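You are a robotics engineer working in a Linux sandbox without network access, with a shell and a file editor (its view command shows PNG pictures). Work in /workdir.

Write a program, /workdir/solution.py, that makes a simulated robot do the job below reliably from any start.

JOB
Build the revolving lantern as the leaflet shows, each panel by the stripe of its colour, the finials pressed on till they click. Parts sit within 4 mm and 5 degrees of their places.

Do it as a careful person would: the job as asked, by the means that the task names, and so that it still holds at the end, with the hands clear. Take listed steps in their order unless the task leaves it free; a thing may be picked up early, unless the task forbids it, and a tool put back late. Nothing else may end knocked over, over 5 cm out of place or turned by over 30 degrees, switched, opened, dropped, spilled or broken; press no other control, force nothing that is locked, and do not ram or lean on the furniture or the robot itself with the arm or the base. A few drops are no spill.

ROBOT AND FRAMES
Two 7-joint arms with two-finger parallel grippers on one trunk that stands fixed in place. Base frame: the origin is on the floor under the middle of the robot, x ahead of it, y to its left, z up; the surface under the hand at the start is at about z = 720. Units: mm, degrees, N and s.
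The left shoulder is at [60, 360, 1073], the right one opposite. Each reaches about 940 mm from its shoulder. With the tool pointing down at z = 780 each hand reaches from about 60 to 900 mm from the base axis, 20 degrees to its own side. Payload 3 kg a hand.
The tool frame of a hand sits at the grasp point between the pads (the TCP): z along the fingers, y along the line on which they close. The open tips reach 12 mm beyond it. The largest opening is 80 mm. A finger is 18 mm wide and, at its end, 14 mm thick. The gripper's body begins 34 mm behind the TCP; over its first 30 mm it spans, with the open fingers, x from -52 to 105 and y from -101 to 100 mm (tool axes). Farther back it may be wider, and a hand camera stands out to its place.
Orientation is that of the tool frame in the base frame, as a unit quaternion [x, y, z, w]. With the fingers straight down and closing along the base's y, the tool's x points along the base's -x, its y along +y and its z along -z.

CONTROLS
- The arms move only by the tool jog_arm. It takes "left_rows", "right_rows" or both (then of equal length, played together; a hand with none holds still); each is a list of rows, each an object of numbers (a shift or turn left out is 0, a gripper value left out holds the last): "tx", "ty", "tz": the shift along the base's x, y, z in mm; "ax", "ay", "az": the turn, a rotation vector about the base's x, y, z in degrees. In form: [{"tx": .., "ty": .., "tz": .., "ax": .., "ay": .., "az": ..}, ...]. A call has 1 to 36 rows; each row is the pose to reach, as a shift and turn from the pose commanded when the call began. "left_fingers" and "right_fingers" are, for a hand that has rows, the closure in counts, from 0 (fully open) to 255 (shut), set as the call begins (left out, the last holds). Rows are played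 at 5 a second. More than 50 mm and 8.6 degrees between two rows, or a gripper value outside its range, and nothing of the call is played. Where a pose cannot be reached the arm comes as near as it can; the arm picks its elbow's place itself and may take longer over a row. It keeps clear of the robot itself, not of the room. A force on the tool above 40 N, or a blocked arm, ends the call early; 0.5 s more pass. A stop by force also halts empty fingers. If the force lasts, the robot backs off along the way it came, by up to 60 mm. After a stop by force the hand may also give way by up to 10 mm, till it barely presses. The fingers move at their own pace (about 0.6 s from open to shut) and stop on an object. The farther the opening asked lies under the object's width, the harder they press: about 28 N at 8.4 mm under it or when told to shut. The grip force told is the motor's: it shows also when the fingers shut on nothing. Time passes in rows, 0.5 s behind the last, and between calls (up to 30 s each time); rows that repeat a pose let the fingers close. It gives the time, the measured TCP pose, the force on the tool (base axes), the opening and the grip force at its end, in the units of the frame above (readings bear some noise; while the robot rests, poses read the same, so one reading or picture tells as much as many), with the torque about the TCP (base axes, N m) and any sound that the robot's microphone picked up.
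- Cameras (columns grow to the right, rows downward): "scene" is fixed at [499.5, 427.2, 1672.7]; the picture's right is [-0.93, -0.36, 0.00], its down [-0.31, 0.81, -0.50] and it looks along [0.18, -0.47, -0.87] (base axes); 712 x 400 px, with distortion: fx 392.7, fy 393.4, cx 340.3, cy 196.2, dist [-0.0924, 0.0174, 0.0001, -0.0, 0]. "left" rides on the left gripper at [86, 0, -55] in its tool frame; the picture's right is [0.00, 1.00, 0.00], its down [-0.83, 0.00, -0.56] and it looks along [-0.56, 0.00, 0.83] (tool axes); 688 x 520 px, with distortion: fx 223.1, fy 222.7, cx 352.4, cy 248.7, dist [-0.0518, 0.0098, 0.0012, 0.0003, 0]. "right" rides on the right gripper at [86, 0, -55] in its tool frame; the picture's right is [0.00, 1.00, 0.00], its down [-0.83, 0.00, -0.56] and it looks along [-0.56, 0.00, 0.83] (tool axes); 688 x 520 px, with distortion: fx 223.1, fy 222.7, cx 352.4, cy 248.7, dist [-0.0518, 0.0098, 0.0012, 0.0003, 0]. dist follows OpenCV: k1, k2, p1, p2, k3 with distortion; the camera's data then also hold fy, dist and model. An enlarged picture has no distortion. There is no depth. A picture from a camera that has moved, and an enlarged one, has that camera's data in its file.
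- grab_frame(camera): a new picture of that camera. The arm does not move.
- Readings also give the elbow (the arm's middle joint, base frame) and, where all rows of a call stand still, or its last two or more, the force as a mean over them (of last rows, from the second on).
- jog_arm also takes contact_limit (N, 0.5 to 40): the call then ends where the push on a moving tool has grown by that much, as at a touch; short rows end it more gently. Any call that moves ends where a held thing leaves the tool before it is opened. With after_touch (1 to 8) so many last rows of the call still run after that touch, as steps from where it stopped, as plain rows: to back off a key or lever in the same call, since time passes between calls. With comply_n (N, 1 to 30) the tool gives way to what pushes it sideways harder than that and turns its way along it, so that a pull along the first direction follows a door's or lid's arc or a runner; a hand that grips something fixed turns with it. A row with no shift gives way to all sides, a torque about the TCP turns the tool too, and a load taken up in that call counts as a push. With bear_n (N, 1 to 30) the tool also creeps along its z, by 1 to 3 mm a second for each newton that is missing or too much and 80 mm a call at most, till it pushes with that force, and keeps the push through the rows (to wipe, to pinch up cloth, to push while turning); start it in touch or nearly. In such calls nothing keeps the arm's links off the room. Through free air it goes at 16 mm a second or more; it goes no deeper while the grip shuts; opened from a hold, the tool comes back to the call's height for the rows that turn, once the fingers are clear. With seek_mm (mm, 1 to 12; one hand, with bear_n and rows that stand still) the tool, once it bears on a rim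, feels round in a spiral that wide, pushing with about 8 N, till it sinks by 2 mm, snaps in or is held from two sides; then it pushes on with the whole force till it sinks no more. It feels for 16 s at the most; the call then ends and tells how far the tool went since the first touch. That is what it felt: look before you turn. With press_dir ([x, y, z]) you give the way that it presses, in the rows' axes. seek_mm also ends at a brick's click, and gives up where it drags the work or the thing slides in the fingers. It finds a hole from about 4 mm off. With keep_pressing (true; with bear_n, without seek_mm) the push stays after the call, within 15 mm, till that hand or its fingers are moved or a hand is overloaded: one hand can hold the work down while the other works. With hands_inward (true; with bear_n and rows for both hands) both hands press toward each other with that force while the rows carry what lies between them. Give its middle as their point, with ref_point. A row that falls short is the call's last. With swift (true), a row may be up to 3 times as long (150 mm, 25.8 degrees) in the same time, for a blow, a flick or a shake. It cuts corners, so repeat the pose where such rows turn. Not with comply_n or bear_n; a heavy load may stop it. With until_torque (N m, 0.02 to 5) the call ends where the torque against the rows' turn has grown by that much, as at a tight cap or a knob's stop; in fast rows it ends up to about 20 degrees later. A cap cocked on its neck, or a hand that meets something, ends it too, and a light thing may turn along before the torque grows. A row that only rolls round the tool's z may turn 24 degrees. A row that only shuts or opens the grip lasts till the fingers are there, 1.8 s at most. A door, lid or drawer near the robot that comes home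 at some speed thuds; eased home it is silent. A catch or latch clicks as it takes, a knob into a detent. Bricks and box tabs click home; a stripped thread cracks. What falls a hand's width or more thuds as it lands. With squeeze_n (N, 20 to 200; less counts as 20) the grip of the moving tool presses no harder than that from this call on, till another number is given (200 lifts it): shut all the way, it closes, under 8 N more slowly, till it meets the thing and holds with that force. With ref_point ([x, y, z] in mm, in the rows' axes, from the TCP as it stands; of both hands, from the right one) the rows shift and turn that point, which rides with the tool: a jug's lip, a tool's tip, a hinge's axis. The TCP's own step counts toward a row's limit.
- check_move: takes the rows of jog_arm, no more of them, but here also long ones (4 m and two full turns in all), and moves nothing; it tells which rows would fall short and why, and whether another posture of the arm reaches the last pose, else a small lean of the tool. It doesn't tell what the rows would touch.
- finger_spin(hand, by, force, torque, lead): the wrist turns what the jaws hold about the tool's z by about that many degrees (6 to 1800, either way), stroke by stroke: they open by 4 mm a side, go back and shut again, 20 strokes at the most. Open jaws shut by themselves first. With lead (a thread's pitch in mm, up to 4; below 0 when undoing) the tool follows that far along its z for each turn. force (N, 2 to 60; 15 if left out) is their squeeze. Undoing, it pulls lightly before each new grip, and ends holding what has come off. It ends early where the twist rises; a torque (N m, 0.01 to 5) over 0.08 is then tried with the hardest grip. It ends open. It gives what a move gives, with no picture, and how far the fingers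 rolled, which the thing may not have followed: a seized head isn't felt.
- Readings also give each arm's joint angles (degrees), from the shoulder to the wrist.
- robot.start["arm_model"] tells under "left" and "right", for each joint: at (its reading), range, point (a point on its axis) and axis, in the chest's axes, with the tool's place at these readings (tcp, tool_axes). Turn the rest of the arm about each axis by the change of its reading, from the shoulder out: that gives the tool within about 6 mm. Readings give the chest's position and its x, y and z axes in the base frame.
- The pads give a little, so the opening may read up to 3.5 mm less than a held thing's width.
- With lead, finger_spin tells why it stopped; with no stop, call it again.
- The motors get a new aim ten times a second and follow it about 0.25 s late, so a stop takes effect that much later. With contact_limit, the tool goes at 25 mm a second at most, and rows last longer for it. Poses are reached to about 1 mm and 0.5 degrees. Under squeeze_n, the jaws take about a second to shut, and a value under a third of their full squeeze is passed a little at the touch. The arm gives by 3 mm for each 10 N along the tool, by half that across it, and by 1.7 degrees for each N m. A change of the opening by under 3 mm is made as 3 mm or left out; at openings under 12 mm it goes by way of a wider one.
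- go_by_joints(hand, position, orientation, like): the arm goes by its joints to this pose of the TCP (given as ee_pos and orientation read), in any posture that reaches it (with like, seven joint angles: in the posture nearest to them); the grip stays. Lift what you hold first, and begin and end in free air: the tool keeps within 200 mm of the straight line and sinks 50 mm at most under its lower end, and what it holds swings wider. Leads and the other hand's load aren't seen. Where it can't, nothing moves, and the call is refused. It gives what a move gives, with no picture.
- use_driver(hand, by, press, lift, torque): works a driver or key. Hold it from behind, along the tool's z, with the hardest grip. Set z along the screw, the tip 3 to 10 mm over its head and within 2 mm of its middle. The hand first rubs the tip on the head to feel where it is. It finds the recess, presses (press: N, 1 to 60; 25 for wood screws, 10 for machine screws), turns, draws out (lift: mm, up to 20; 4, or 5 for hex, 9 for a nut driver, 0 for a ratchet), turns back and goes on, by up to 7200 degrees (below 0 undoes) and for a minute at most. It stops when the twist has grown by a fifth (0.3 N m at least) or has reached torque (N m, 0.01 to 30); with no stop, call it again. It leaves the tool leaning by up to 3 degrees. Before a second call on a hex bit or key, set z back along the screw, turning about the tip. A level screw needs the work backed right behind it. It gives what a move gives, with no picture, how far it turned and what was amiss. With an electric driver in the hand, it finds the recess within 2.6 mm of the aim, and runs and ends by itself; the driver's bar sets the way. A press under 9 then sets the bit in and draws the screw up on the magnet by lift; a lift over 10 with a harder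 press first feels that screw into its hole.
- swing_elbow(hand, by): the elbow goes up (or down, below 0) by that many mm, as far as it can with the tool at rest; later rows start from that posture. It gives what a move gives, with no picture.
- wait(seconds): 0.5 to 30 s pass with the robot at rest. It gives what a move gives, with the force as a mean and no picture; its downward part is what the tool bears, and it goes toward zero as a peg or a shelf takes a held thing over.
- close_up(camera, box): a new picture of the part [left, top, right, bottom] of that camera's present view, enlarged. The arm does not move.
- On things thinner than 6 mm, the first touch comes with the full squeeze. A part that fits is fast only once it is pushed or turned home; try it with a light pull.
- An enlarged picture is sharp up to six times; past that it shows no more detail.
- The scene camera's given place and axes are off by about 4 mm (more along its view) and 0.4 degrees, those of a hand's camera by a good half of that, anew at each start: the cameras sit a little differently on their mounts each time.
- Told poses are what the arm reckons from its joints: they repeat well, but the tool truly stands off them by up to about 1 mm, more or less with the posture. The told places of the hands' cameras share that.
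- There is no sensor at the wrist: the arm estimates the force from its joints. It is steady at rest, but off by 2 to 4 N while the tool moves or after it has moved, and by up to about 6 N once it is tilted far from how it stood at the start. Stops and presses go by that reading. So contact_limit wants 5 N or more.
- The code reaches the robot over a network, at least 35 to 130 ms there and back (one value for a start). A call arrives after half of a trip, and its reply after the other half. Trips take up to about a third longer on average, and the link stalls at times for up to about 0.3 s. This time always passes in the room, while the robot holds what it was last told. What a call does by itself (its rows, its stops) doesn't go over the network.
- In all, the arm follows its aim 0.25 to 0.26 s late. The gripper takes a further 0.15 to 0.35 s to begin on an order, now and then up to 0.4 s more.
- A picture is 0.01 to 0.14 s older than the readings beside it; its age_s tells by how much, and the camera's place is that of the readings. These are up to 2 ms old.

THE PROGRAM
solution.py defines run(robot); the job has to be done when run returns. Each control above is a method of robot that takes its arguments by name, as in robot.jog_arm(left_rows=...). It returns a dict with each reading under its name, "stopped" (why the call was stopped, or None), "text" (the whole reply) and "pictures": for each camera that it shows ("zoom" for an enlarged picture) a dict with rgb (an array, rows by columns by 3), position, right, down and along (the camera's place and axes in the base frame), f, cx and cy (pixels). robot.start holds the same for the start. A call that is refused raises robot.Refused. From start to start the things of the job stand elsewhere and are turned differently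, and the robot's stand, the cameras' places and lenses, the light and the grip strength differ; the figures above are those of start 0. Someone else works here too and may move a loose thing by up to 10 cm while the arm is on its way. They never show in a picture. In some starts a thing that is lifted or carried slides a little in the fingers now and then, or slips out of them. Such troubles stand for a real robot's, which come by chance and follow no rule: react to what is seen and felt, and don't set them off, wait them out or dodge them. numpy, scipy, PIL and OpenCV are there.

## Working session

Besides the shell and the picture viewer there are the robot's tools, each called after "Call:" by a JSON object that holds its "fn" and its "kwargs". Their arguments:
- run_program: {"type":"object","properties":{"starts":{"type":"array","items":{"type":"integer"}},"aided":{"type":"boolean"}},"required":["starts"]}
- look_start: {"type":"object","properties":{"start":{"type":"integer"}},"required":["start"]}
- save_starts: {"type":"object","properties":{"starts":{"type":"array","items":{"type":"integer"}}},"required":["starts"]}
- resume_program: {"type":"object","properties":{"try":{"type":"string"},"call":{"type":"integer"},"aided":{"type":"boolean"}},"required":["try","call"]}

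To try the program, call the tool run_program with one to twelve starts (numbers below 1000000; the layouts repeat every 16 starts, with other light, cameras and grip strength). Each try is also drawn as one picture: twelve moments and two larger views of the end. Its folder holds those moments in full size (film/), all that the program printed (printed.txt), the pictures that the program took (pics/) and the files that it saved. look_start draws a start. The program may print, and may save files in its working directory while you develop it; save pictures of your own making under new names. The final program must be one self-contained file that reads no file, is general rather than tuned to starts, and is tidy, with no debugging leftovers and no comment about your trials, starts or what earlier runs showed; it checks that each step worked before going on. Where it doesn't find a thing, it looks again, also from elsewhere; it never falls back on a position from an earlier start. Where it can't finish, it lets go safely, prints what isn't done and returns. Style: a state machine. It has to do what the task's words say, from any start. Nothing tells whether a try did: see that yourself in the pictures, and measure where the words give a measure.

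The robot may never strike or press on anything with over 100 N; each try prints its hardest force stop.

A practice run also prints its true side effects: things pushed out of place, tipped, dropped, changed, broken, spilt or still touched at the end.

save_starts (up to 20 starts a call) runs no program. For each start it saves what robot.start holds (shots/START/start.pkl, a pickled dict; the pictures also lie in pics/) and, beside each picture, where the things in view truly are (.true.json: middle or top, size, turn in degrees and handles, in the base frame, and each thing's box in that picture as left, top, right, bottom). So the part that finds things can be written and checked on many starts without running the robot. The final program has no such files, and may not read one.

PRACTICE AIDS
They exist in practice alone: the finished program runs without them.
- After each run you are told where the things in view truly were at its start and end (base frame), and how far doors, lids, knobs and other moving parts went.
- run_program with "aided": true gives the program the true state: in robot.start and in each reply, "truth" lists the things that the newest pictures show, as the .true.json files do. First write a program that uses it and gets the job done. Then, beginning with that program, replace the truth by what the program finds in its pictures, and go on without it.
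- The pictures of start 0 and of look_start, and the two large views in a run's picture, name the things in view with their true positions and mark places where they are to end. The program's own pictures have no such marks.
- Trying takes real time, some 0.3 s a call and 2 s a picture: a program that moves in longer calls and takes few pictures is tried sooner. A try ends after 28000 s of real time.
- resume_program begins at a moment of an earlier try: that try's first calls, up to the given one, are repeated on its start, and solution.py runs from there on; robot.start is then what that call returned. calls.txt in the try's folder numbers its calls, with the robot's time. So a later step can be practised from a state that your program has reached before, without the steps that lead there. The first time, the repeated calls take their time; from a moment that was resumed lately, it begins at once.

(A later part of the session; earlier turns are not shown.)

View /workdir/m0.png

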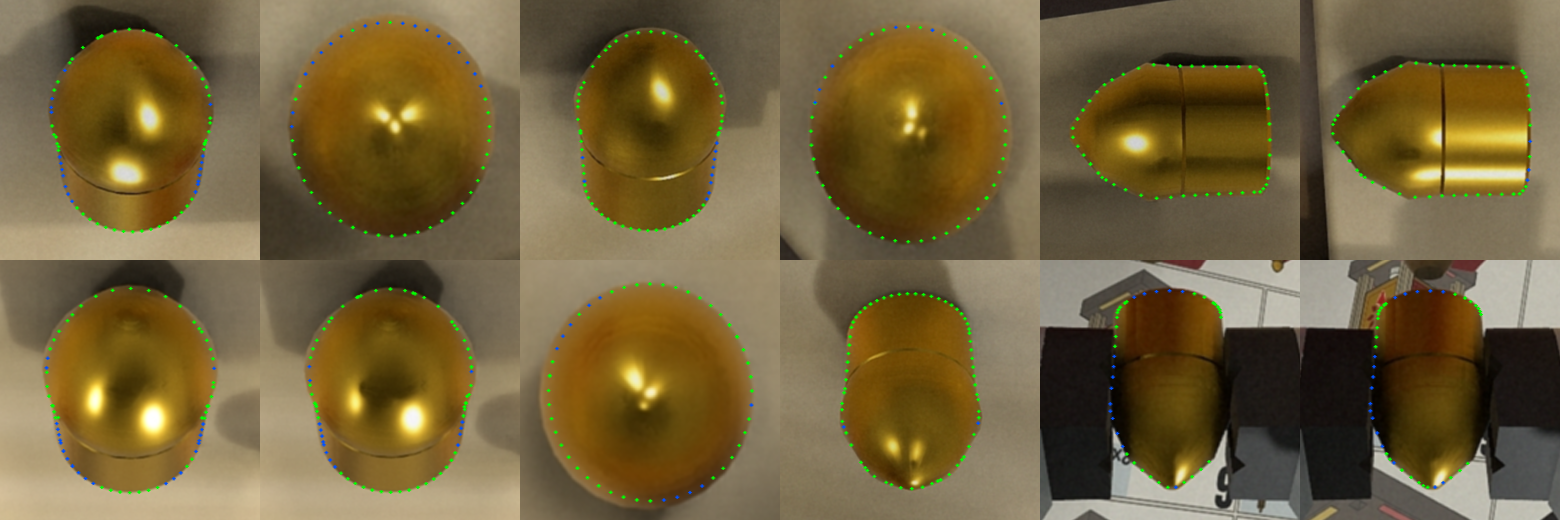

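```bash
cd /workdir && wc -l src/*.py dev/*.py && cat src/a_geometry.py src/b_arm.py
```

```text
   199 src/a_geometry.py
   152 src/b_arm.py
   296 src/c_parts.py
   308 src/d_vision.py
   273 src/e_motion.py
   254 src/f_scene.py
   219 src/g_plan.py
   134 src/h_skills.py
   271 src/i_job.py
     8 dev/build.py
    49 dev/col1.py
    27 dev/collect1.py
    27 dev/collect2.py
    42 dev/collect3.py
    18 dev/e1.py
    35 dev/e2.py
    30 dev/e3.py
    30 dev/e4.py
    42 dev/e5.py
    40 dev/f1.py
    47 dev/hooks.py
    33 dev/k1.py
    54 dev/lib0.py
    21 dev/m1.py
    17 dev/m2.py
    31 dev/m3.py
    65 dev/meas.py
    11 dev/mont.py
    35 dev/off.py
    14 dev/ortho.py
    44 dev/p1.py
     9 dev/p2.py
     9 dev/p3.py
     8 dev/r1.py
    23 dev/r2.py
    33 dev/replay.py
     7 dev/showD.py
    23 dev/v1.py
    29 dev/v2.py
    29 dev/v3.py
  2996 total
"""Builds the revolving lantern of the leaflet with two arms and their hand cameras."""
import itertools
import math

import cv2
import numpy as np
from scipy.spatial.transform import Rotation

# ----------------------------------------------------------------------------------------------
# Geometry. Lengths are in mm, angles in degrees, poses are 4 x 4 matrices.
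# ----------------------------------------------------------------------------------------------
UP = np.array([0.0, 0.0, 1.0])
TOOL_DOWN = np.diag([-1.0, 1.0, -1.0])


def turn(vector):
    """The rotation matrix of a rotation vector."""
    return cv2.Rodrigues(np.radians(np.asarray(vector, float)))[0]


def turn_vector(matrix):
    return np.degrees(Rotation.from_matrix(matrix).as_rotvec())


def pose(position=(0, 0, 0), rotation=None):
    result = np.eye(4)
    result[:3, 3] = position
    if rotation is not None:
        result[:3, :3] = rotation
    return result


def flat_pose(x, y, z, yaw=0.0):
    return pose((x, y, z), turn((0, 0, yaw)))


def inverse(frame):
    return pose(-frame[:3, :3].T @ frame[:3, 3], frame[:3, :3].T)


def apply(frame, points):
    return np.asarray(points, float) @ frame[:3, :3].T + frame[:3, 3]


def shifted(frame, by):
    return pose(frame[:3, 3] + by, frame[:3, :3])


def between(start, end, share):
    spin = turn_vector(end[:3, :3] @ start[:3, :3].T)
    return pose(start[:3, 3] + share * (end[:3, 3] - start[:3, 3]),
                turn(share * spin) @ start[:3, :3])


def distance(a, b):
    return float(np.linalg.norm(a[:3, 3] - b[:3, 3]))


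def angle_between(a, b):
    return float(np.linalg.norm(turn_vector(a[:3, :3] @ b[:3, :3].T)))


def unit(vector):
    return np.asarray(vector, float) / (np.linalg.norm(vector) + 1e-12)


def heading(vector):
    return math.degrees(math.atan2(vector[1], vector[0]))


def yaw_of(frame):
    return heading(frame[:3, 0])


def tilt_of(frame):
    return math.degrees(math.acos(np.clip(frame[2, 2], -1, 1)))


def wrapped(angle, period=360.0):
    return (angle + period / 2) % period - period / 2


def aligning(a, b):
    """The shortest rotation that takes the direction a to the direction b."""
    axis, cosine = np.cross(a, b), float(np.dot(a, b))
    if np.linalg.norm(axis) < 1e-9:
        return np.eye(3) if cosine > 0 else turn(180 * unit(np.cross(a, (0.6, 0.8, 0.1))))
    return turn(unit(axis) * math.degrees(math.atan2(np.linalg.norm(axis), cosine)))


def tool_rotation(towards, lean, spin=0.0, roll=0.0):
    """A tool that leans from straight down towards a heading.

    With spin 0 its camera is under it, with spin 180 on top; roll tips the closing line."""
    return (turn((0, 0, towards)) @ turn((roll, 0, 0)) @ turn((0, -lean, 0))
            @ turn((0, 0, spin)) @ TOOL_DOWN)


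def circle(count):
    angles = np.linspace(0, 2 * np.pi, count, endpoint=False)
    return np.c_[np.cos(angles), np.sin(angles), np.zeros(count)]


class Solid:
    """A box or an upright cylinder in the frame of the thing that it belongs to."""

    def __init__(self, frame, half, is_round=False):
        self.frame, self.half, self.is_round = frame, np.asarray(half, float), is_round
        self.reach = float(np.linalg.norm(self.half))

    def moved(self, frame):
        return Solid(frame @ self.frame, self.half, self.is_round)

    def gap(self, points):
        """The signed distance of each point from the surface."""
        local = (points - self.frame[:3, 3]) @ self.frame[:3, :3]
        if self.is_round:
            over = np.stack([np.hypot(local[:, 0], local[:, 1]) - self.half[0],
                             np.abs(local[:, 2]) - self.half[2]], 1)
        else:
            over = np.abs(local) - self.half
        return np.sqrt((np.maximum(over, 0) ** 2).sum(1)) + np.minimum(over.max(1), 0)

    def hides(self, eye, points, grown=0.0):
        """Which of the points lie behind this solid as seen from the eye."""
        start = (eye - self.frame[:3, 3]) @ self.frame[:3, :3]
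        way = (points - eye) @ self.frame[:3, :3]
        way = np.where(np.abs(way) < 1e-9, 1e-9, way)
        half = self.half + grown
        one, other = (-half - start) / way, (half - start) / way
        enter, leave = np.minimum(one, other).max(1), np.maximum(one, other).min(1)
        if self.is_round:
            square = (way[:, :2] ** 2).sum(1)
            middle = -(way[:, :2] @ start[:2]) / square
            spread = middle ** 2 - (start[:2] @ start[:2] - half[0] ** 2) / square
            spread = np.sqrt(np.maximum(spread, 0))
            enter, leave = np.maximum(enter, middle - spread), np.minimum(leave, middle + spread)
        return (enter < leave) & (enter < 1) & (leave > 0)

    def outline(self, grown):
        """Points whose convex hull is the solid, grown by a margin."""
        across = (circle(12) if self.is_round
                  else np.array([(x, y, 0) for x in (-1, 0, 1) for y in (-1, 0, 1)]))
        points = np.vstack([across + z * UP for z in (-1, 0, 1)])
        return apply(self.frame, points * (self.half + grown))

    def skin(self, spacing):
        """Points on the surface, at most the spacing apart."""
        def ticks(half):
            return np.linspace(-half, half, math.ceil(2 * half / spacing) + 1)

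        if self.is_round:
            radius = self.half[0]
            rings = [(radius, z) for z in ticks(self.half[2])]
            rings += [(r, side * self.half[2]) for side in (-1, 1)
                      for r in np.arange(radius - spacing, 0, -spacing)]
            points = [r * circle(max(6, math.ceil(6.3 * r / spacing))) + z * UP for r, z in rings]
            return apply(self.frame, np.vstack(points))
        grid = np.stack(np.meshgrid(*[ticks(half) for half in self.half]), -1).reshape(-1, 3)
        return apply(self.frame, grid[(np.abs(grid) > self.half - 1e-6).any(1)])


def box(x, y, z):
    """A box from the ranges that it spans."""
    spans = np.array([x, y, z], float)
    return Solid(pose(spans.mean(1)), np.abs(spans[:, 1] - spans[:, 0]) / 2)


def cylinder(radius, z):
    return Solid(pose((0, 0, (z[0] + z[1]) / 2)), (radius, radius, abs(z[1] - z[0]) / 2), True)


def least_gap(points, solids, radii=0.0):
    """The least distance between the balls around the points and the solids."""
    low, high = points.min(0), points.max(0)
    margin, least = np.max(radii) + 40.0, 40.0
    for solid in solids:
        middle = solid.frame[:3, 3]
        extent = np.abs(solid.frame[:3, :3]) @ solid.half + margin
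        if (middle + extent > low).all() and (middle - extent < high).all():
            least = min(least, float((solid.gap(points) - radii).min()))
    return least


def hidden(eye, points, solids, grown=0.0):
    """Which of the points some solid hides from the eye."""
    result = np.zeros(len(points), bool)
    if not len(points):
        return result
    middle = points.mean(0)
    way, spread = middle - eye, float(np.linalg.norm(points - middle, axis=1).max())
    for solid in solids:
        offset = solid.frame[:3, 3] - eye
        share = min(max(offset @ way / (way @ way), 0.0), 1.0)
        if np.linalg.norm(offset - share * way) < solid.reach + spread + 2:
            result |= solid.hides(eye, points, grown)
    return result


# ----------------------------------------------------------------------------------------------
# The shape and the kinematics of an arm.
# ----------------------------------------------------------------------------------------------
FINGER_TIP = 12.0          # how far the pads reach beyond the TCP
PAD_MIDDLE = 3.0           # where the middle of the pads lies along the tool
WRIST_BACK = 207.0         # from the TCP back to the level of the wrist
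WRIST_ASIDE = 88.0         # from the tool's axis to the middle of the wrist
WRIST_REACH = 715.0        # from the shoulder to the wrist, a little short of full stretch
PALM = [box((-17, 17), (-98, 98), (-44, -34)), box((-23, 23), (-101, 101), (-68, -42)),
        box((-29, 29), (-104, 101), (-100, -68)), box((-52, -28), (-14, 14), (-83, -41)),
        box((28, 55), (-7, 7), (-96, -70)), box((55, 75), (-7, 7), (-84, -58)),
        cylinder(45, (-160, -106)), box((-36, 36), (20, 88), (-148, -106)),
        box((-12, 12), (-106, -30), (-116, -100))]
CAMERA_BODY = box((72, 107), (-21, 21), (-77, -38))
PALM_SKIN = np.vstack([solid.skin(9.0) for solid in PALM + [CAMERA_BODY]])
PALM_SKIN = PALM_SKIN[np.min([solid.gap(PALM_SKIN) for solid in PALM], 0) > -1.0]


def finger_solids(opening):
    """Both fingers in the tool frame, at an opening."""
    sections = [(9, (0, 14), (-6, 8)), (7, (0, 14), (8, FINGER_TIP)), (9.5, (7, 20), (-15, -6)),
                (10, (11, 26), (-34, -15))]
    return [box((-half, half), side * (opening / 2 + np.array(y)), z)
            for side in (-1, 1) for half, y, z in sections]


FINGER_SKIN = np.vstack([solid.skin(5.0) for solid in finger_solids(0.2)])


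def finger_skin(opening):
    return FINGER_SKIN + np.outer(np.sign(FINGER_SKIN[:, 1]), (0, opening / 2, 0))


class Kinematics:
    """Joint angles to poses and back, for many postures at once."""

    def __init__(self, start, hand):
        model = start["arm_model"][hand]
        chest = pose(start["chest position"], np.array(start["chest axes"], float).T)
        self.zero = np.array(model["at"], float)
        self.limits = np.array(model["range"], float)
        self.points = apply(chest, model["point"])
        self.axes = np.array([chest[:3, :3] @ unit(axis) for axis in model["axis"]])
        axes = Rotation.from_matrix(np.array(model["tool_axes"], float).T).as_matrix()
        self.tool = chest @ pose(model["tcp"], axes)
        self.shoulder = self.points[1]
        self.side = math.copysign(1.0, self.shoulder[1])
        self.crosses = np.array([np.cross(np.eye(3), axis) for axis in self.axes])

    def forward(self, joints):
        """Tool poses, and a point on and the direction of each joint's axis."""
        angles = np.radians(np.atleast_2d(joints) - self.zero)
        rotation, shift = np.tile(np.eye(3), (len(angles), 1, 1)), np.zeros((len(angles), 3))
        points, axes = [], []
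        for i, cross in enumerate(self.crosses):
            points.append(rotation @ self.points[i] + shift)
            axes.append(rotation @ self.axes[i])
            angle = angles[:, i, None, None]
            rotation = rotation @ (np.eye(3) + np.sin(angle) * cross
                                   + (1 - np.cos(angle)) * (cross @ cross))
            shift = points[-1] - rotation @ self.points[i]
        moved = np.tile(np.eye(4), (len(angles), 1, 1))
        moved[:, :3, :3], moved[:, :3, 3] = rotation, shift
        return moved @ self.tool, np.stack(points, 1), np.stack(axes, 1)

    def slack(self, tools):
        """How much farther the arm could stretch at tool poses, at best."""
        way = tools[..., :3, 3] - WRIST_BACK * tools[..., :3, 2] - self.shoulder
        along = (way * tools[..., :3, 2]).sum(-1)
        across = np.sqrt(np.maximum((way * way).sum(-1) - along ** 2, 0.0))
        return WRIST_REACH - np.hypot(along, across - WRIST_ASIDE)

    def within_reach(self, tool):
        """The tool pose, drawn level towards the shoulder as far as the reach needs."""
        for _ in range(6):
            inward = unit((self.shoulder - tool[:3, 3]) * (1, 1, 0))
            tool = shifted(tool, inward * max(0.0, 6.0 - self.slack(tool)))
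        return tool

    def solve(self, targets, seeds, rounds=40, settle=0.0):
        """Joints for each target from its seed, and whether the target is reached.

        With settle, the spare joint motion leads the elbow up and away from the joints' ends."""
        joints, scale = np.array(seeds, float), 300.0
        low, high = self.limits[:, 0] + 4, self.limits[:, 1] - 4
        low[3] = 33.0
        for count in range(rounds + 1):
            tools, points, axes = self.forward(joints)
            twist = targets[:, :3, :3] @ tools[:, :3, :3].transpose(0, 2, 1)
            twist = Rotation.from_matrix(twist).as_rotvec()
            error = np.c_[(targets[:, :3, 3] - tools[:, :3, 3]) / scale, twist]
            size = np.linalg.norm(error, axis=1)
            if count == rounds or (not settle and size.max() < 5e-4):
                return joints, size < 4e-3
            jacobian = np.concatenate(
                [np.cross(axes, tools[:, None, :3, 3] - points) / scale, axes], 2)
            pull = np.zeros_like(joints)
            if settle and count < rounds - 8:
                pull = -settle * ((joints - (low + high) / 2) / (high - low) * 2) ** 5
                pull[:, 2] -= 0.3 * settle * np.radians(joints[:, 2])
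            error *= np.minimum(1, 0.5 / (size + 1e-9))[:, None]
            error -= np.einsum("nji,nj->ni", jacobian, pull)
            gram = jacobian.transpose(0, 2, 1) @ jacobian + 1e-3 * np.eye(6)
            step = (jacobian @ np.linalg.solve(gram, error[..., None]))[..., 0] + pull
            step *= np.minimum(1, 0.5 / (np.abs(step).max(1) + 1e-9))[:, None]
            joints = np.clip(joints + np.degrees(step), low, high)

    def postures(self, target, near=None):
        """The distinct comfortable postures that reach a tool pose."""
        swing = -self.side * heading(target[:3, 3] - self.shoulder)
        seeds = [(swing, 40, 0, 85, wrist, bend, last) for last in (-150, -45, 60)
                 for wrist, bend in ((0, 45), (80, 40), (-80, 40), (0, -10))]
        seeds = ([] if near is None else [near]) + seeds
        joints, reached = self.solve(np.tile(target, (len(seeds), 1, 1)), seeds, settle=0.6)
        found = []
        for posture in joints[reached]:
            upright = abs(posture[2]) < 75 and posture[1] > -45
            if upright and all(np.abs(posture - other).max() > 25 for other in found):
                found.append(posture)
        return found

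    def follow(self, joints, waypoints):
        """The postures along straight moves through the waypoints, or None if out of reach."""
        path, start = [np.array(joints, float)], self.forward(joints)[0][0]
        for end in waypoints:
            steps = max(1, math.ceil(max(distance(start, end) / 30, angle_between(start, end) / 8)))
            for step in range(1, steps + 1):
                joints, reached = self.solve(between(start, end, step / steps)[None], path[-1:], 12)
                if not reached[0] or np.abs(joints[0] - path[-1]).max() > 30:
                    return None
                path.append(joints[0])
            start = end

    def balls(self, joints):
        """Balls that cover the arm from the elbow to the hand: their middles and radii."""
        tools, points, axes = self.forward(joints)
        wrist, elbow, across = points[:, 4], points[:, 3], -axes[:, 5]
        back = axes[:, 4] * np.sign(((elbow - wrist) * axes[:, 4]).sum(1))[:, None]
        along = tools[:, :3, 2]
        neck = tools[:, :3, 3] - WRIST_BACK * along
        rods = [(neck - 50 * along, neck + 50 * along, 47, 5), (neck - 8 * across, wrist, 50, 4),
                (wrist - 8 * across, wrist + 80 * across, 52, 4),
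                (wrist + 90 * across + 50 * back, wrist + 70 * across + 160 * back, 42, 4),
                (wrist + 40 * across + 190 * back, wrist + 240 * back, 58, 2),
                (wrist + 290 * back, elbow, 75, 3)]
        middles = [a + (b - a) * share for a, b, _, count in rods
                   for share in np.linspace(0, 1, count)]
        radii = [radius for _, _, radius, count in rods for _ in range(count)]
        return np.stack(middles, 1), np.array(radii, float)
```

```bash
cd /workdir && cat src/c_parts.py
```

```text
# ----------------------------------------------------------------------------------------------
# The kinds of things. Each has its origin in the middle of its underside and z up its axis.
# ----------------------------------------------------------------------------------------------
TABLE_TOP = 720.0
BOARD_THICKNESS = 12.0
BASE_HEIGHT = 28.0
POST_OFFSET = 58.0         # from the lantern's axis to a post's, along either side
WELL_OFFSET = 31.0
WELL_DEPTH = 6.0
TENON_LENGTH = 20.0
BAR_LENGTH = 120.0         # of the grooved part of a post
PEG_LENGTH = 18.0
SPINDLE_DEPTH = 22.0       # how far the spindle's foot sinks into the base
CAROUSEL_LIFT = 44.0       # how high the carousel's rim hangs over the base
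CROWN_THICKNESS = 8.0
LEAFLET_SLOPE = 65.0
ANY, DARK, WHITE, RED, YELLOW, WOOD, PALE = range(7)
CORNERS = [(1, 1), (-1, 1), (-1, -1), (1, -1)]


def edgelets(points, tangents, first, second, outward, colour):
    """Rows that each describe a short piece of an edge.

    It shows where just one of the faces with the normals first and second is turned to the eye.
    The colour lies on the side that outward points away from."""
    return np.hstack([np.broadcast_to(column, np.shape(points))
                      for column in (points, tangents, first, second, outward)]
                     + [np.full((len(points), 1), colour)])


def spaced(start, end, spacing):
    start, end = np.array(start, float), np.array(end, float)
    count = max(1, round(np.linalg.norm(end - start) / spacing))
    return start + np.outer((np.arange(count) + 0.5) / count, end - start)


def box_edges(solid, spacing, colour):
    rows = []
    for along in range(3):
        tangent, one, other = np.roll(solid.frame[:3, :3].T, -along, 0)
        half = np.roll(solid.half, -along)
        for a, b in CORNERS:
            middle = solid.frame[:3, 3] + a * half[1] * one + b * half[2] * other
            points = spaced(middle - half[0] * tangent, middle + half[0] * tangent, spacing)
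            rows.append(edgelets(points, tangent, a * one, b * other, a * one + b * other, colour))
    return np.vstack(rows)


def lathe_edges(profile, spacing, colour, facets=48):
    """The edges of a turned body whose profile runs up its outside as (radius, height)."""
    radial, rows = circle(facets), []
    around = np.cross(UP, radial)
    profile = np.array(profile, float)
    slopes = [unit(step) for step in np.diff(profile, axis=0)]
    normals = [radial * dh - UP * dr for dr, dh in slopes]
    before, after = (turn((0, 0, sign * 180 / facets)).T for sign in (-1, 1))
    for i, (dr, dh) in enumerate(slopes):
        if abs(dh) > 0.1:
            rows += [edgelets(radial * r + UP * h, radial * dr + UP * dh, normals[i] @ before,
                              normals[i] @ after, normals[i], colour)
                     for r, h in spaced(profile[i], profile[i + 1], spacing)]
        if i and slopes[i - 1][0] * dh > slopes[i - 1][1] * dr:
            r, h = profile[i]
            rim = edgelets(radial * r + UP * h, around, normals[i - 1], normals[i],
                           normals[i - 1] + normals[i], colour)
            rows.append(rim[::max(1, round(spacing * facets / (6.3 * r)))])
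    return np.vstack(rows)


def ring_mark(middle, radius, spacing, colour, facing=UP):
    """The border of a round patch or hole in a level face."""
    radial = circle(max(8, round(6.3 * radius / spacing)))
    return edgelets(middle + radius * radial, np.cross(UP, radial), facing, 0.0, radial, colour)


def frame_mark(middle, across, along, spacing, colour, inside=True):
    """The border of a rectangle with these half sides, seen from where their product points."""
    middle, across, along = (np.array(vector, float) for vector in (middle, across, along))
    facing = unit(np.cross(across, along))
    return np.vstack([edgelets(spaced(middle + out - side, middle + out + side, spacing),
                               unit(side), facing, 0.0, unit(out) * (1 if inside else -1), colour)
                      for out, side in ((across, along), (-across, along),
                                        (along, across), (-along, across))])


def spots(colour, xs, ys, zs):
    """Rows of a point and the colour that shows there."""
    return np.array([(x, y, z, colour) for x in xs for y in ys for z in zs], float)


def ring_spots(colour, radius, height, count=8):
    return np.c_[circle(count) * radius + UP * height, np.full(count, colour)]


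class Grip:
    """A way to hold a thing: the tool's pose in the thing's frame, and what speaks against it."""

    def __init__(self, tool, width, penalty):
        self.tool, self.width, self.penalty = tool, width, penalty


def grips(width, holds, leans, rolls=(0,), penalty=0.0):
    """Grips that close along the thing's y; each hold is a point for the pads and its penalty."""
    result = []
    for (point, extra), lean, roll, spin in itertools.product(holds, leans, rolls, (0, 180)):
        rotation = tool_rotation(0, lean, spin, roll)
        cost = penalty + extra + 0.05 * abs(lean) + 0.2 * abs(roll) + spin / 180
        if lean or not spin:
            result.append(Grip(pose(point - PAD_MIDDLE * rotation[:, 2], rotation), width, cost))
    return result


class Kind:
    """What is known of a kind of thing.

    Turns tells how many turns about z leave it the same. It is sought where the colours of its
    inner spots show and those of its outer ones don't. Rests are its poses on a level support."""

    def __init__(self, name, solids, edges=(), turns=1, inner=(), outer=(), rests=None, ways=()):
        self.name, self.solids, self.turns = name, solids, turns
        self.is_round = turns > 4
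        self.edges = np.vstack(edges) if edges else None
        self.inner = np.vstack(inner) if inner else None
        self.outer = np.vstack(outer) if outer else None
        self.rests = rests or [np.eye(4)]
        self.grips = sorted(ways, key=lambda grip: grip.penalty)
        self.symmetries = np.array([flat_pose(0, 0, 0, 360 * i / turns) for i in range(turns)])
        self.skin = np.vstack([solid.skin(max(6.0, solid.reach / 10)) for solid in solids])
        self.middle = (self.skin.min(0) + self.skin.max(0)) / 2
        self.radius = float(np.linalg.norm(self.skin - self.middle, axis=1).max())
        self.top = UP * self.skin[:, 2].max()

    def twin(self, frame, like):
        """Of the poses in which it looks as at the frame, the one nearest to another."""
        relative = frame[:3, :3].T @ like[:3, :3]
        yaw = heading((relative[0, 0] + relative[1, 1], relative[1, 0] - relative[0, 1]))
        return frame @ flat_pose(0, 0, 0, yaw - (0 if self.is_round else wrapped(yaw, 360 / self.turns)))


def lying(radius, length, tilt=90.0):
    """The rest pose of a long thing on its side, with its middle over the origin."""
    return pose((-length / 2, 0, radius), turn((0, tilt, 0)))


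def make_board():
    slab = box((-162, 162), (-421, 421), (0, BOARD_THICKNESS))
    return Kind("board", [slab], [frame_mark(UP * BOARD_THICKNESS, (162, 0, 0), (0, 421, 0), 20, PALE)],
                turns=2)


def make_leaflet():
    leaning = pose(rotation=turn((0, 90 - LEAFLET_SLOPE, 0)))
    sheet = box((0, 2), (-210, 210), (0, 297)).moved(leaning)
    backing = box((2, 40), (-210, 210), (0, 297)).moved(leaning)
    inner = spots(WHITE, [0], np.linspace(-200, 200, 9), (8, 40, 100))
    outer = np.vstack([spots(WHITE, [0], (-222, 222), (100, 150, 200)),
                       spots(WHITE, [-16], np.linspace(-200, 200, 9), [-6])])
    for rows in (inner, outer):
        rows[:, :3] = apply(leaning, rows[:, :3])
    return Kind("leaflet", [sheet, backing], [box_edges(sheet, 15, WHITE)], 1, [inner], [outer])


def make_base():
    top = BASE_HEIGHT
    block = box((-80, 80), (-80, 80), (0, top))
    edges = [box_edges(block, 8, ANY), ring_mark(UP * top, 6.3, 3, DARK)]
    inner, outer = [], []
    for side in (-1, 1):
        edges += [frame_mark((71 * side, 0, top), (5, 0, 0), (0, 40, 0), 4, RED),
                  frame_mark((0, 71 * side, top), (40, 0, 0), (0, 5, 0), 4, YELLOW)]
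        along = np.linspace(-34, 34, 5)
        inner += [spots(RED, [71 * side], along, [top]), spots(YELLOW, along, [71 * side], [top])]
        outer += [spots(RED, [50 * side], along, [top]), spots(YELLOW, along, [50 * side], [top])]
    edges += [frame_mark((POST_OFFSET * x, POST_OFFSET * y, top), (6.4, 0, 0), (0, 6.4, 0), 4, DARK)
              for x, y in CORNERS]
    ways = []
    for lean in (-20, -10, 0, 10, 20):
        lowest = turn((0, -lean, 0)) @ (-7 * np.sign(lean), 0, PAD_MIDDLE - FINGER_TIP)
        ways += grips(2 * WELL_OFFSET - 34, [(UP * (top - WELL_DEPTH + 1.5) - lowest, 0)], [lean])
    return Kind("base", [block], edges, 2, inner, outer, None, ways)


def make_tea_light():
    edges = [lathe_edges([(0, 0), (17.5, 0), (17.5, 17.4), (0, 17.4)], 4, WHITE),
             ring_mark(UP * 17.4, 17.5, 2.5, WHITE),
             lathe_edges([(2.4, 18), (3.5, 22), (3.6, 26), (2.7, 30.5), (1.4, 33), (0, 34)], 3, YELLOW)]
    holds = [((x, 0, h), abs(x) / 3 + abs(h - 16) / 3) for x in (0, -5, 5) for h in (16, 19)]
    ways = grips(35, holds, (-10, 0, 10, 15, 20, 25, 30, 35, 40), (0, -10, 10))
    return Kind("tea light", [cylinder(17.5, (0, 17.4)), cylinder(3, (17.4, 33))], edges, 36,
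                [ring_spots(WHITE, 12, 14)], [ring_spots(WHITE, 27, 14)],
                [np.eye(4), lying(17.5, 18)], ways)


def make_spindle():
    edges = [lathe_edges([(0, 0), (5.2, 0), (6, 1), (6, 46), (3.8, 46), (3.8, 112), (0.7, 118),
                          (0, 118)], 3, WOOD)]
    heights = (34, 42, 58, 74, 90, 106)
    return Kind("spindle", [cylinder(6, (0, 46)), cylinder(3.8, (46, 113)), cylinder(1, (113, 118))],
                edges, 24, [spots(WOOD, [0], [0], heights)],
                [ring_spots(WOOD, 9, height, 4) for height in heights[2:]],
                [np.eye(4), lying(6, 118)],
                grips(7.6, [((0, 0, 94), 0)], range(0, 71, 10)))


def make_carousel():
    edges = [lathe_edges([(0, 0), (28.5, 0), (28.5, 54), (0, 54)], 4, ANY),
             ring_mark(UP * 54, 28.5, 4, ANY), ring_mark(UP * 67.5, 5.9, 2, WOOD),
             lathe_edges([(6.3, 58), (6.3, 67)], 2, WOOD)]
    holds = [((x, 0, h), abs(x) / 2 + (h - 66) / 2) for x in (0, -4, 4) for h in (66.5, 68, 69.5)]
    return Kind("carousel", [cylinder(28.5, (0, 54.5)), cylinder(6.3, (54.5, 68))], edges, 36,
                [ring_spots(RED, 18, 54)], [ring_spots(RED, 40, 54)], [np.eye(4), lying(28.5, 56)],
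                grips(12.8, holds, (-10, 0, 10, 20, 30, 40)))


def make_post():
    top = TENON_LENGTH + BAR_LENGTH
    bars = [box((2.5 * x, 9.5 * x), (2.5 * y, 9.5 * y), (TENON_LENGTH, top)) for x, y in CORNERS]
    tenon = box((-6, 6), (-6, 6), (0, TENON_LENGTH))
    core = box((-5, 5), (-5, 5), (TENON_LENGTH, top))
    end = top + PEG_LENGTH
    edges = [box_edges(bar, 5, WOOD) for bar in bars] + [
        box_edges(tenon, 3, WOOD), lathe_edges([(4.1, top), (4.1, end - 3), (2.45, end), (0, end)], 3, WOOD)]
    heights = (40, 80, 120, 136)
    return Kind("post", bars + [tenon, core, cylinder(4.1, (top, end))], edges, 4,
                [spots(WOOD, (-5, 5), (-5, 5), heights)],
                [ring_spots(WOOD, 22, height, 6) for height in heights[1:]],
                [np.eye(4), lying(9.5, end)], grips(19, [((0, 0, 127), 0)], range(0, 71, 10)))


def make_panel(name, colour):
    sheet = box((-52, 52), (-1.5, 1.5), (0, 118))
    edges = [box_edges(sheet, 5, WOOD)]
    edges += [frame_mark((0, 1.5 * side, 59), (-42.5 * side, 0, 0), (0, 0, 50), 8, colour)
              for side in (-1, 1)]
    inner = [spots(colour, (-31, 31), [0], (30, 44, 76, 92)), spots(colour, (-16, 0, 16), [0], [100])]
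    outer = [spots(colour, (-60, 60), [0], (44, 76, 100)), spots(colour, (-30, 0, 30), [0], [128]),
             spots(colour, (-30, 0, 30), (-14, 14), [104])]
    holds = [((x, 0, h), abs(x) / 15 + (h - 109) / 2) for x in (0, -20, 20, 38) for h in (109, 113)]
    return Kind(name, [sheet], edges, 2, inner, outer, None, grips(3, holds, (0, 5, 10, 20, 30, 40)))


def make_crown():
    top = CROWN_THICKNESS
    beams = [box((-73, 73), (47, 73), (0, top)).moved(flat_pose(0, 0, 0, 90 * i)) for i in range(4)]
    edges = [box_edges(box((-73, 73), (-73, 73), (0, top)), 6, RED),
             frame_mark(UP * top, (47, 0, 0), (0, 47, 0), 6, RED, inside=False)]
    edges += [ring_mark((POST_OFFSET * x, POST_OFFSET * y, top), 5.8, 4, ANY) for x, y in CORNERS]
    along = (-40, 0, 40)
    inner = [spots(RED, along, (-60, 60), [top]), spots(RED, (-60, 60), along, [top]),
             spots(RED, (-68, 68), (-68, 68), [top])]
    outer = [spots(RED, along, (-84, 84), [top]), spots(RED, (-84, 84), along, [top]),
             spots(RED, (-34, 34), (-34, 0, 34), [top])]
    holds = [((0, y, h), (h - 7) / 2) for y in (-60, 60) for h in (7, 10.5)]
    return Kind("crown", beams, edges, 4, inner, outer, None, grips(26, holds, range(0, 41, 10)))


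def make_finial():
    profile = [(0, 0), (7.5, 0), (8.1, 0.6), (8.2, 11.3), (9, 15.3), (5.2, 22), (0.8, 25), (0, 25)]
    holds = [((x, 0, h), abs(x) / 4 + (h - 15) / 2) for x in (0, -4.5, 4.5) for h in (15, 18)]
    ways = grips(18, holds, range(0, 91, 5))
    for skew, width in ((0, 18), (-25, 21), (25, 21), (90, 25)):
        across = pose((0, 0, 13), turn((0, -90, 0)) @ turn((0, 0, skew)))
        ways += [Grip(across @ grip.tool, width, grip.penalty)
                 for grip in grips(width, [(4 * UP, 4 + min(abs(skew), 2))], (-25, -12, 0, 12, 25))]
    return Kind("finial", [cylinder(8.1, (0, 17)), cylinder(5, (17, 22)), cylinder(1, (22, 25))],
                [lathe_edges(profile, 1.5, YELLOW)], 36, [spots(YELLOW, (-3, 3), (-3, 3), (6, 14))],
                [ring_spots(YELLOW, 19, 10)], [np.eye(4), lying(8.2, 25, 87)], ways)


BOARD, LEAFLET, BASE = make_board(), make_leaflet(), make_base()
TEA_LIGHT, SPINDLE, CAROUSEL = make_tea_light(), make_spindle(), make_carousel()
POST, CROWN, FINIAL = make_post(), make_crown(), make_finial()
RED_PANEL, YELLOW_PANEL = make_panel("red panel", RED), make_panel("yellow panel", YELLOW)
RAILS = Kind("rails", [box((-40, 40), (2 * side, 11 * side), (0, 19)) for side in (-1, 1)])
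RACK = Kind("rack", [cylinder(28, (0, 20))])
TABLE = box((300, 1500), (-1200, 1200), (TABLE_TOP - 200, TABLE_TOP))


class Thing:
    """A thing on the table, where it was last seen or put."""

    def __init__(self, kind, frame):
        self.kind, self.pose = kind, frame
        self.views = []                # good pictures of it where it is now
        self.support = None            # the thing that it leans on

    def middle(self):
        return apply(self.pose, self.kind.middle)

    def skin(self):
        return apply(self.pose, self.kind.skin)

    def solids(self):
        return [solid.moved(self.pose) for solid in self.kind.solids]
```

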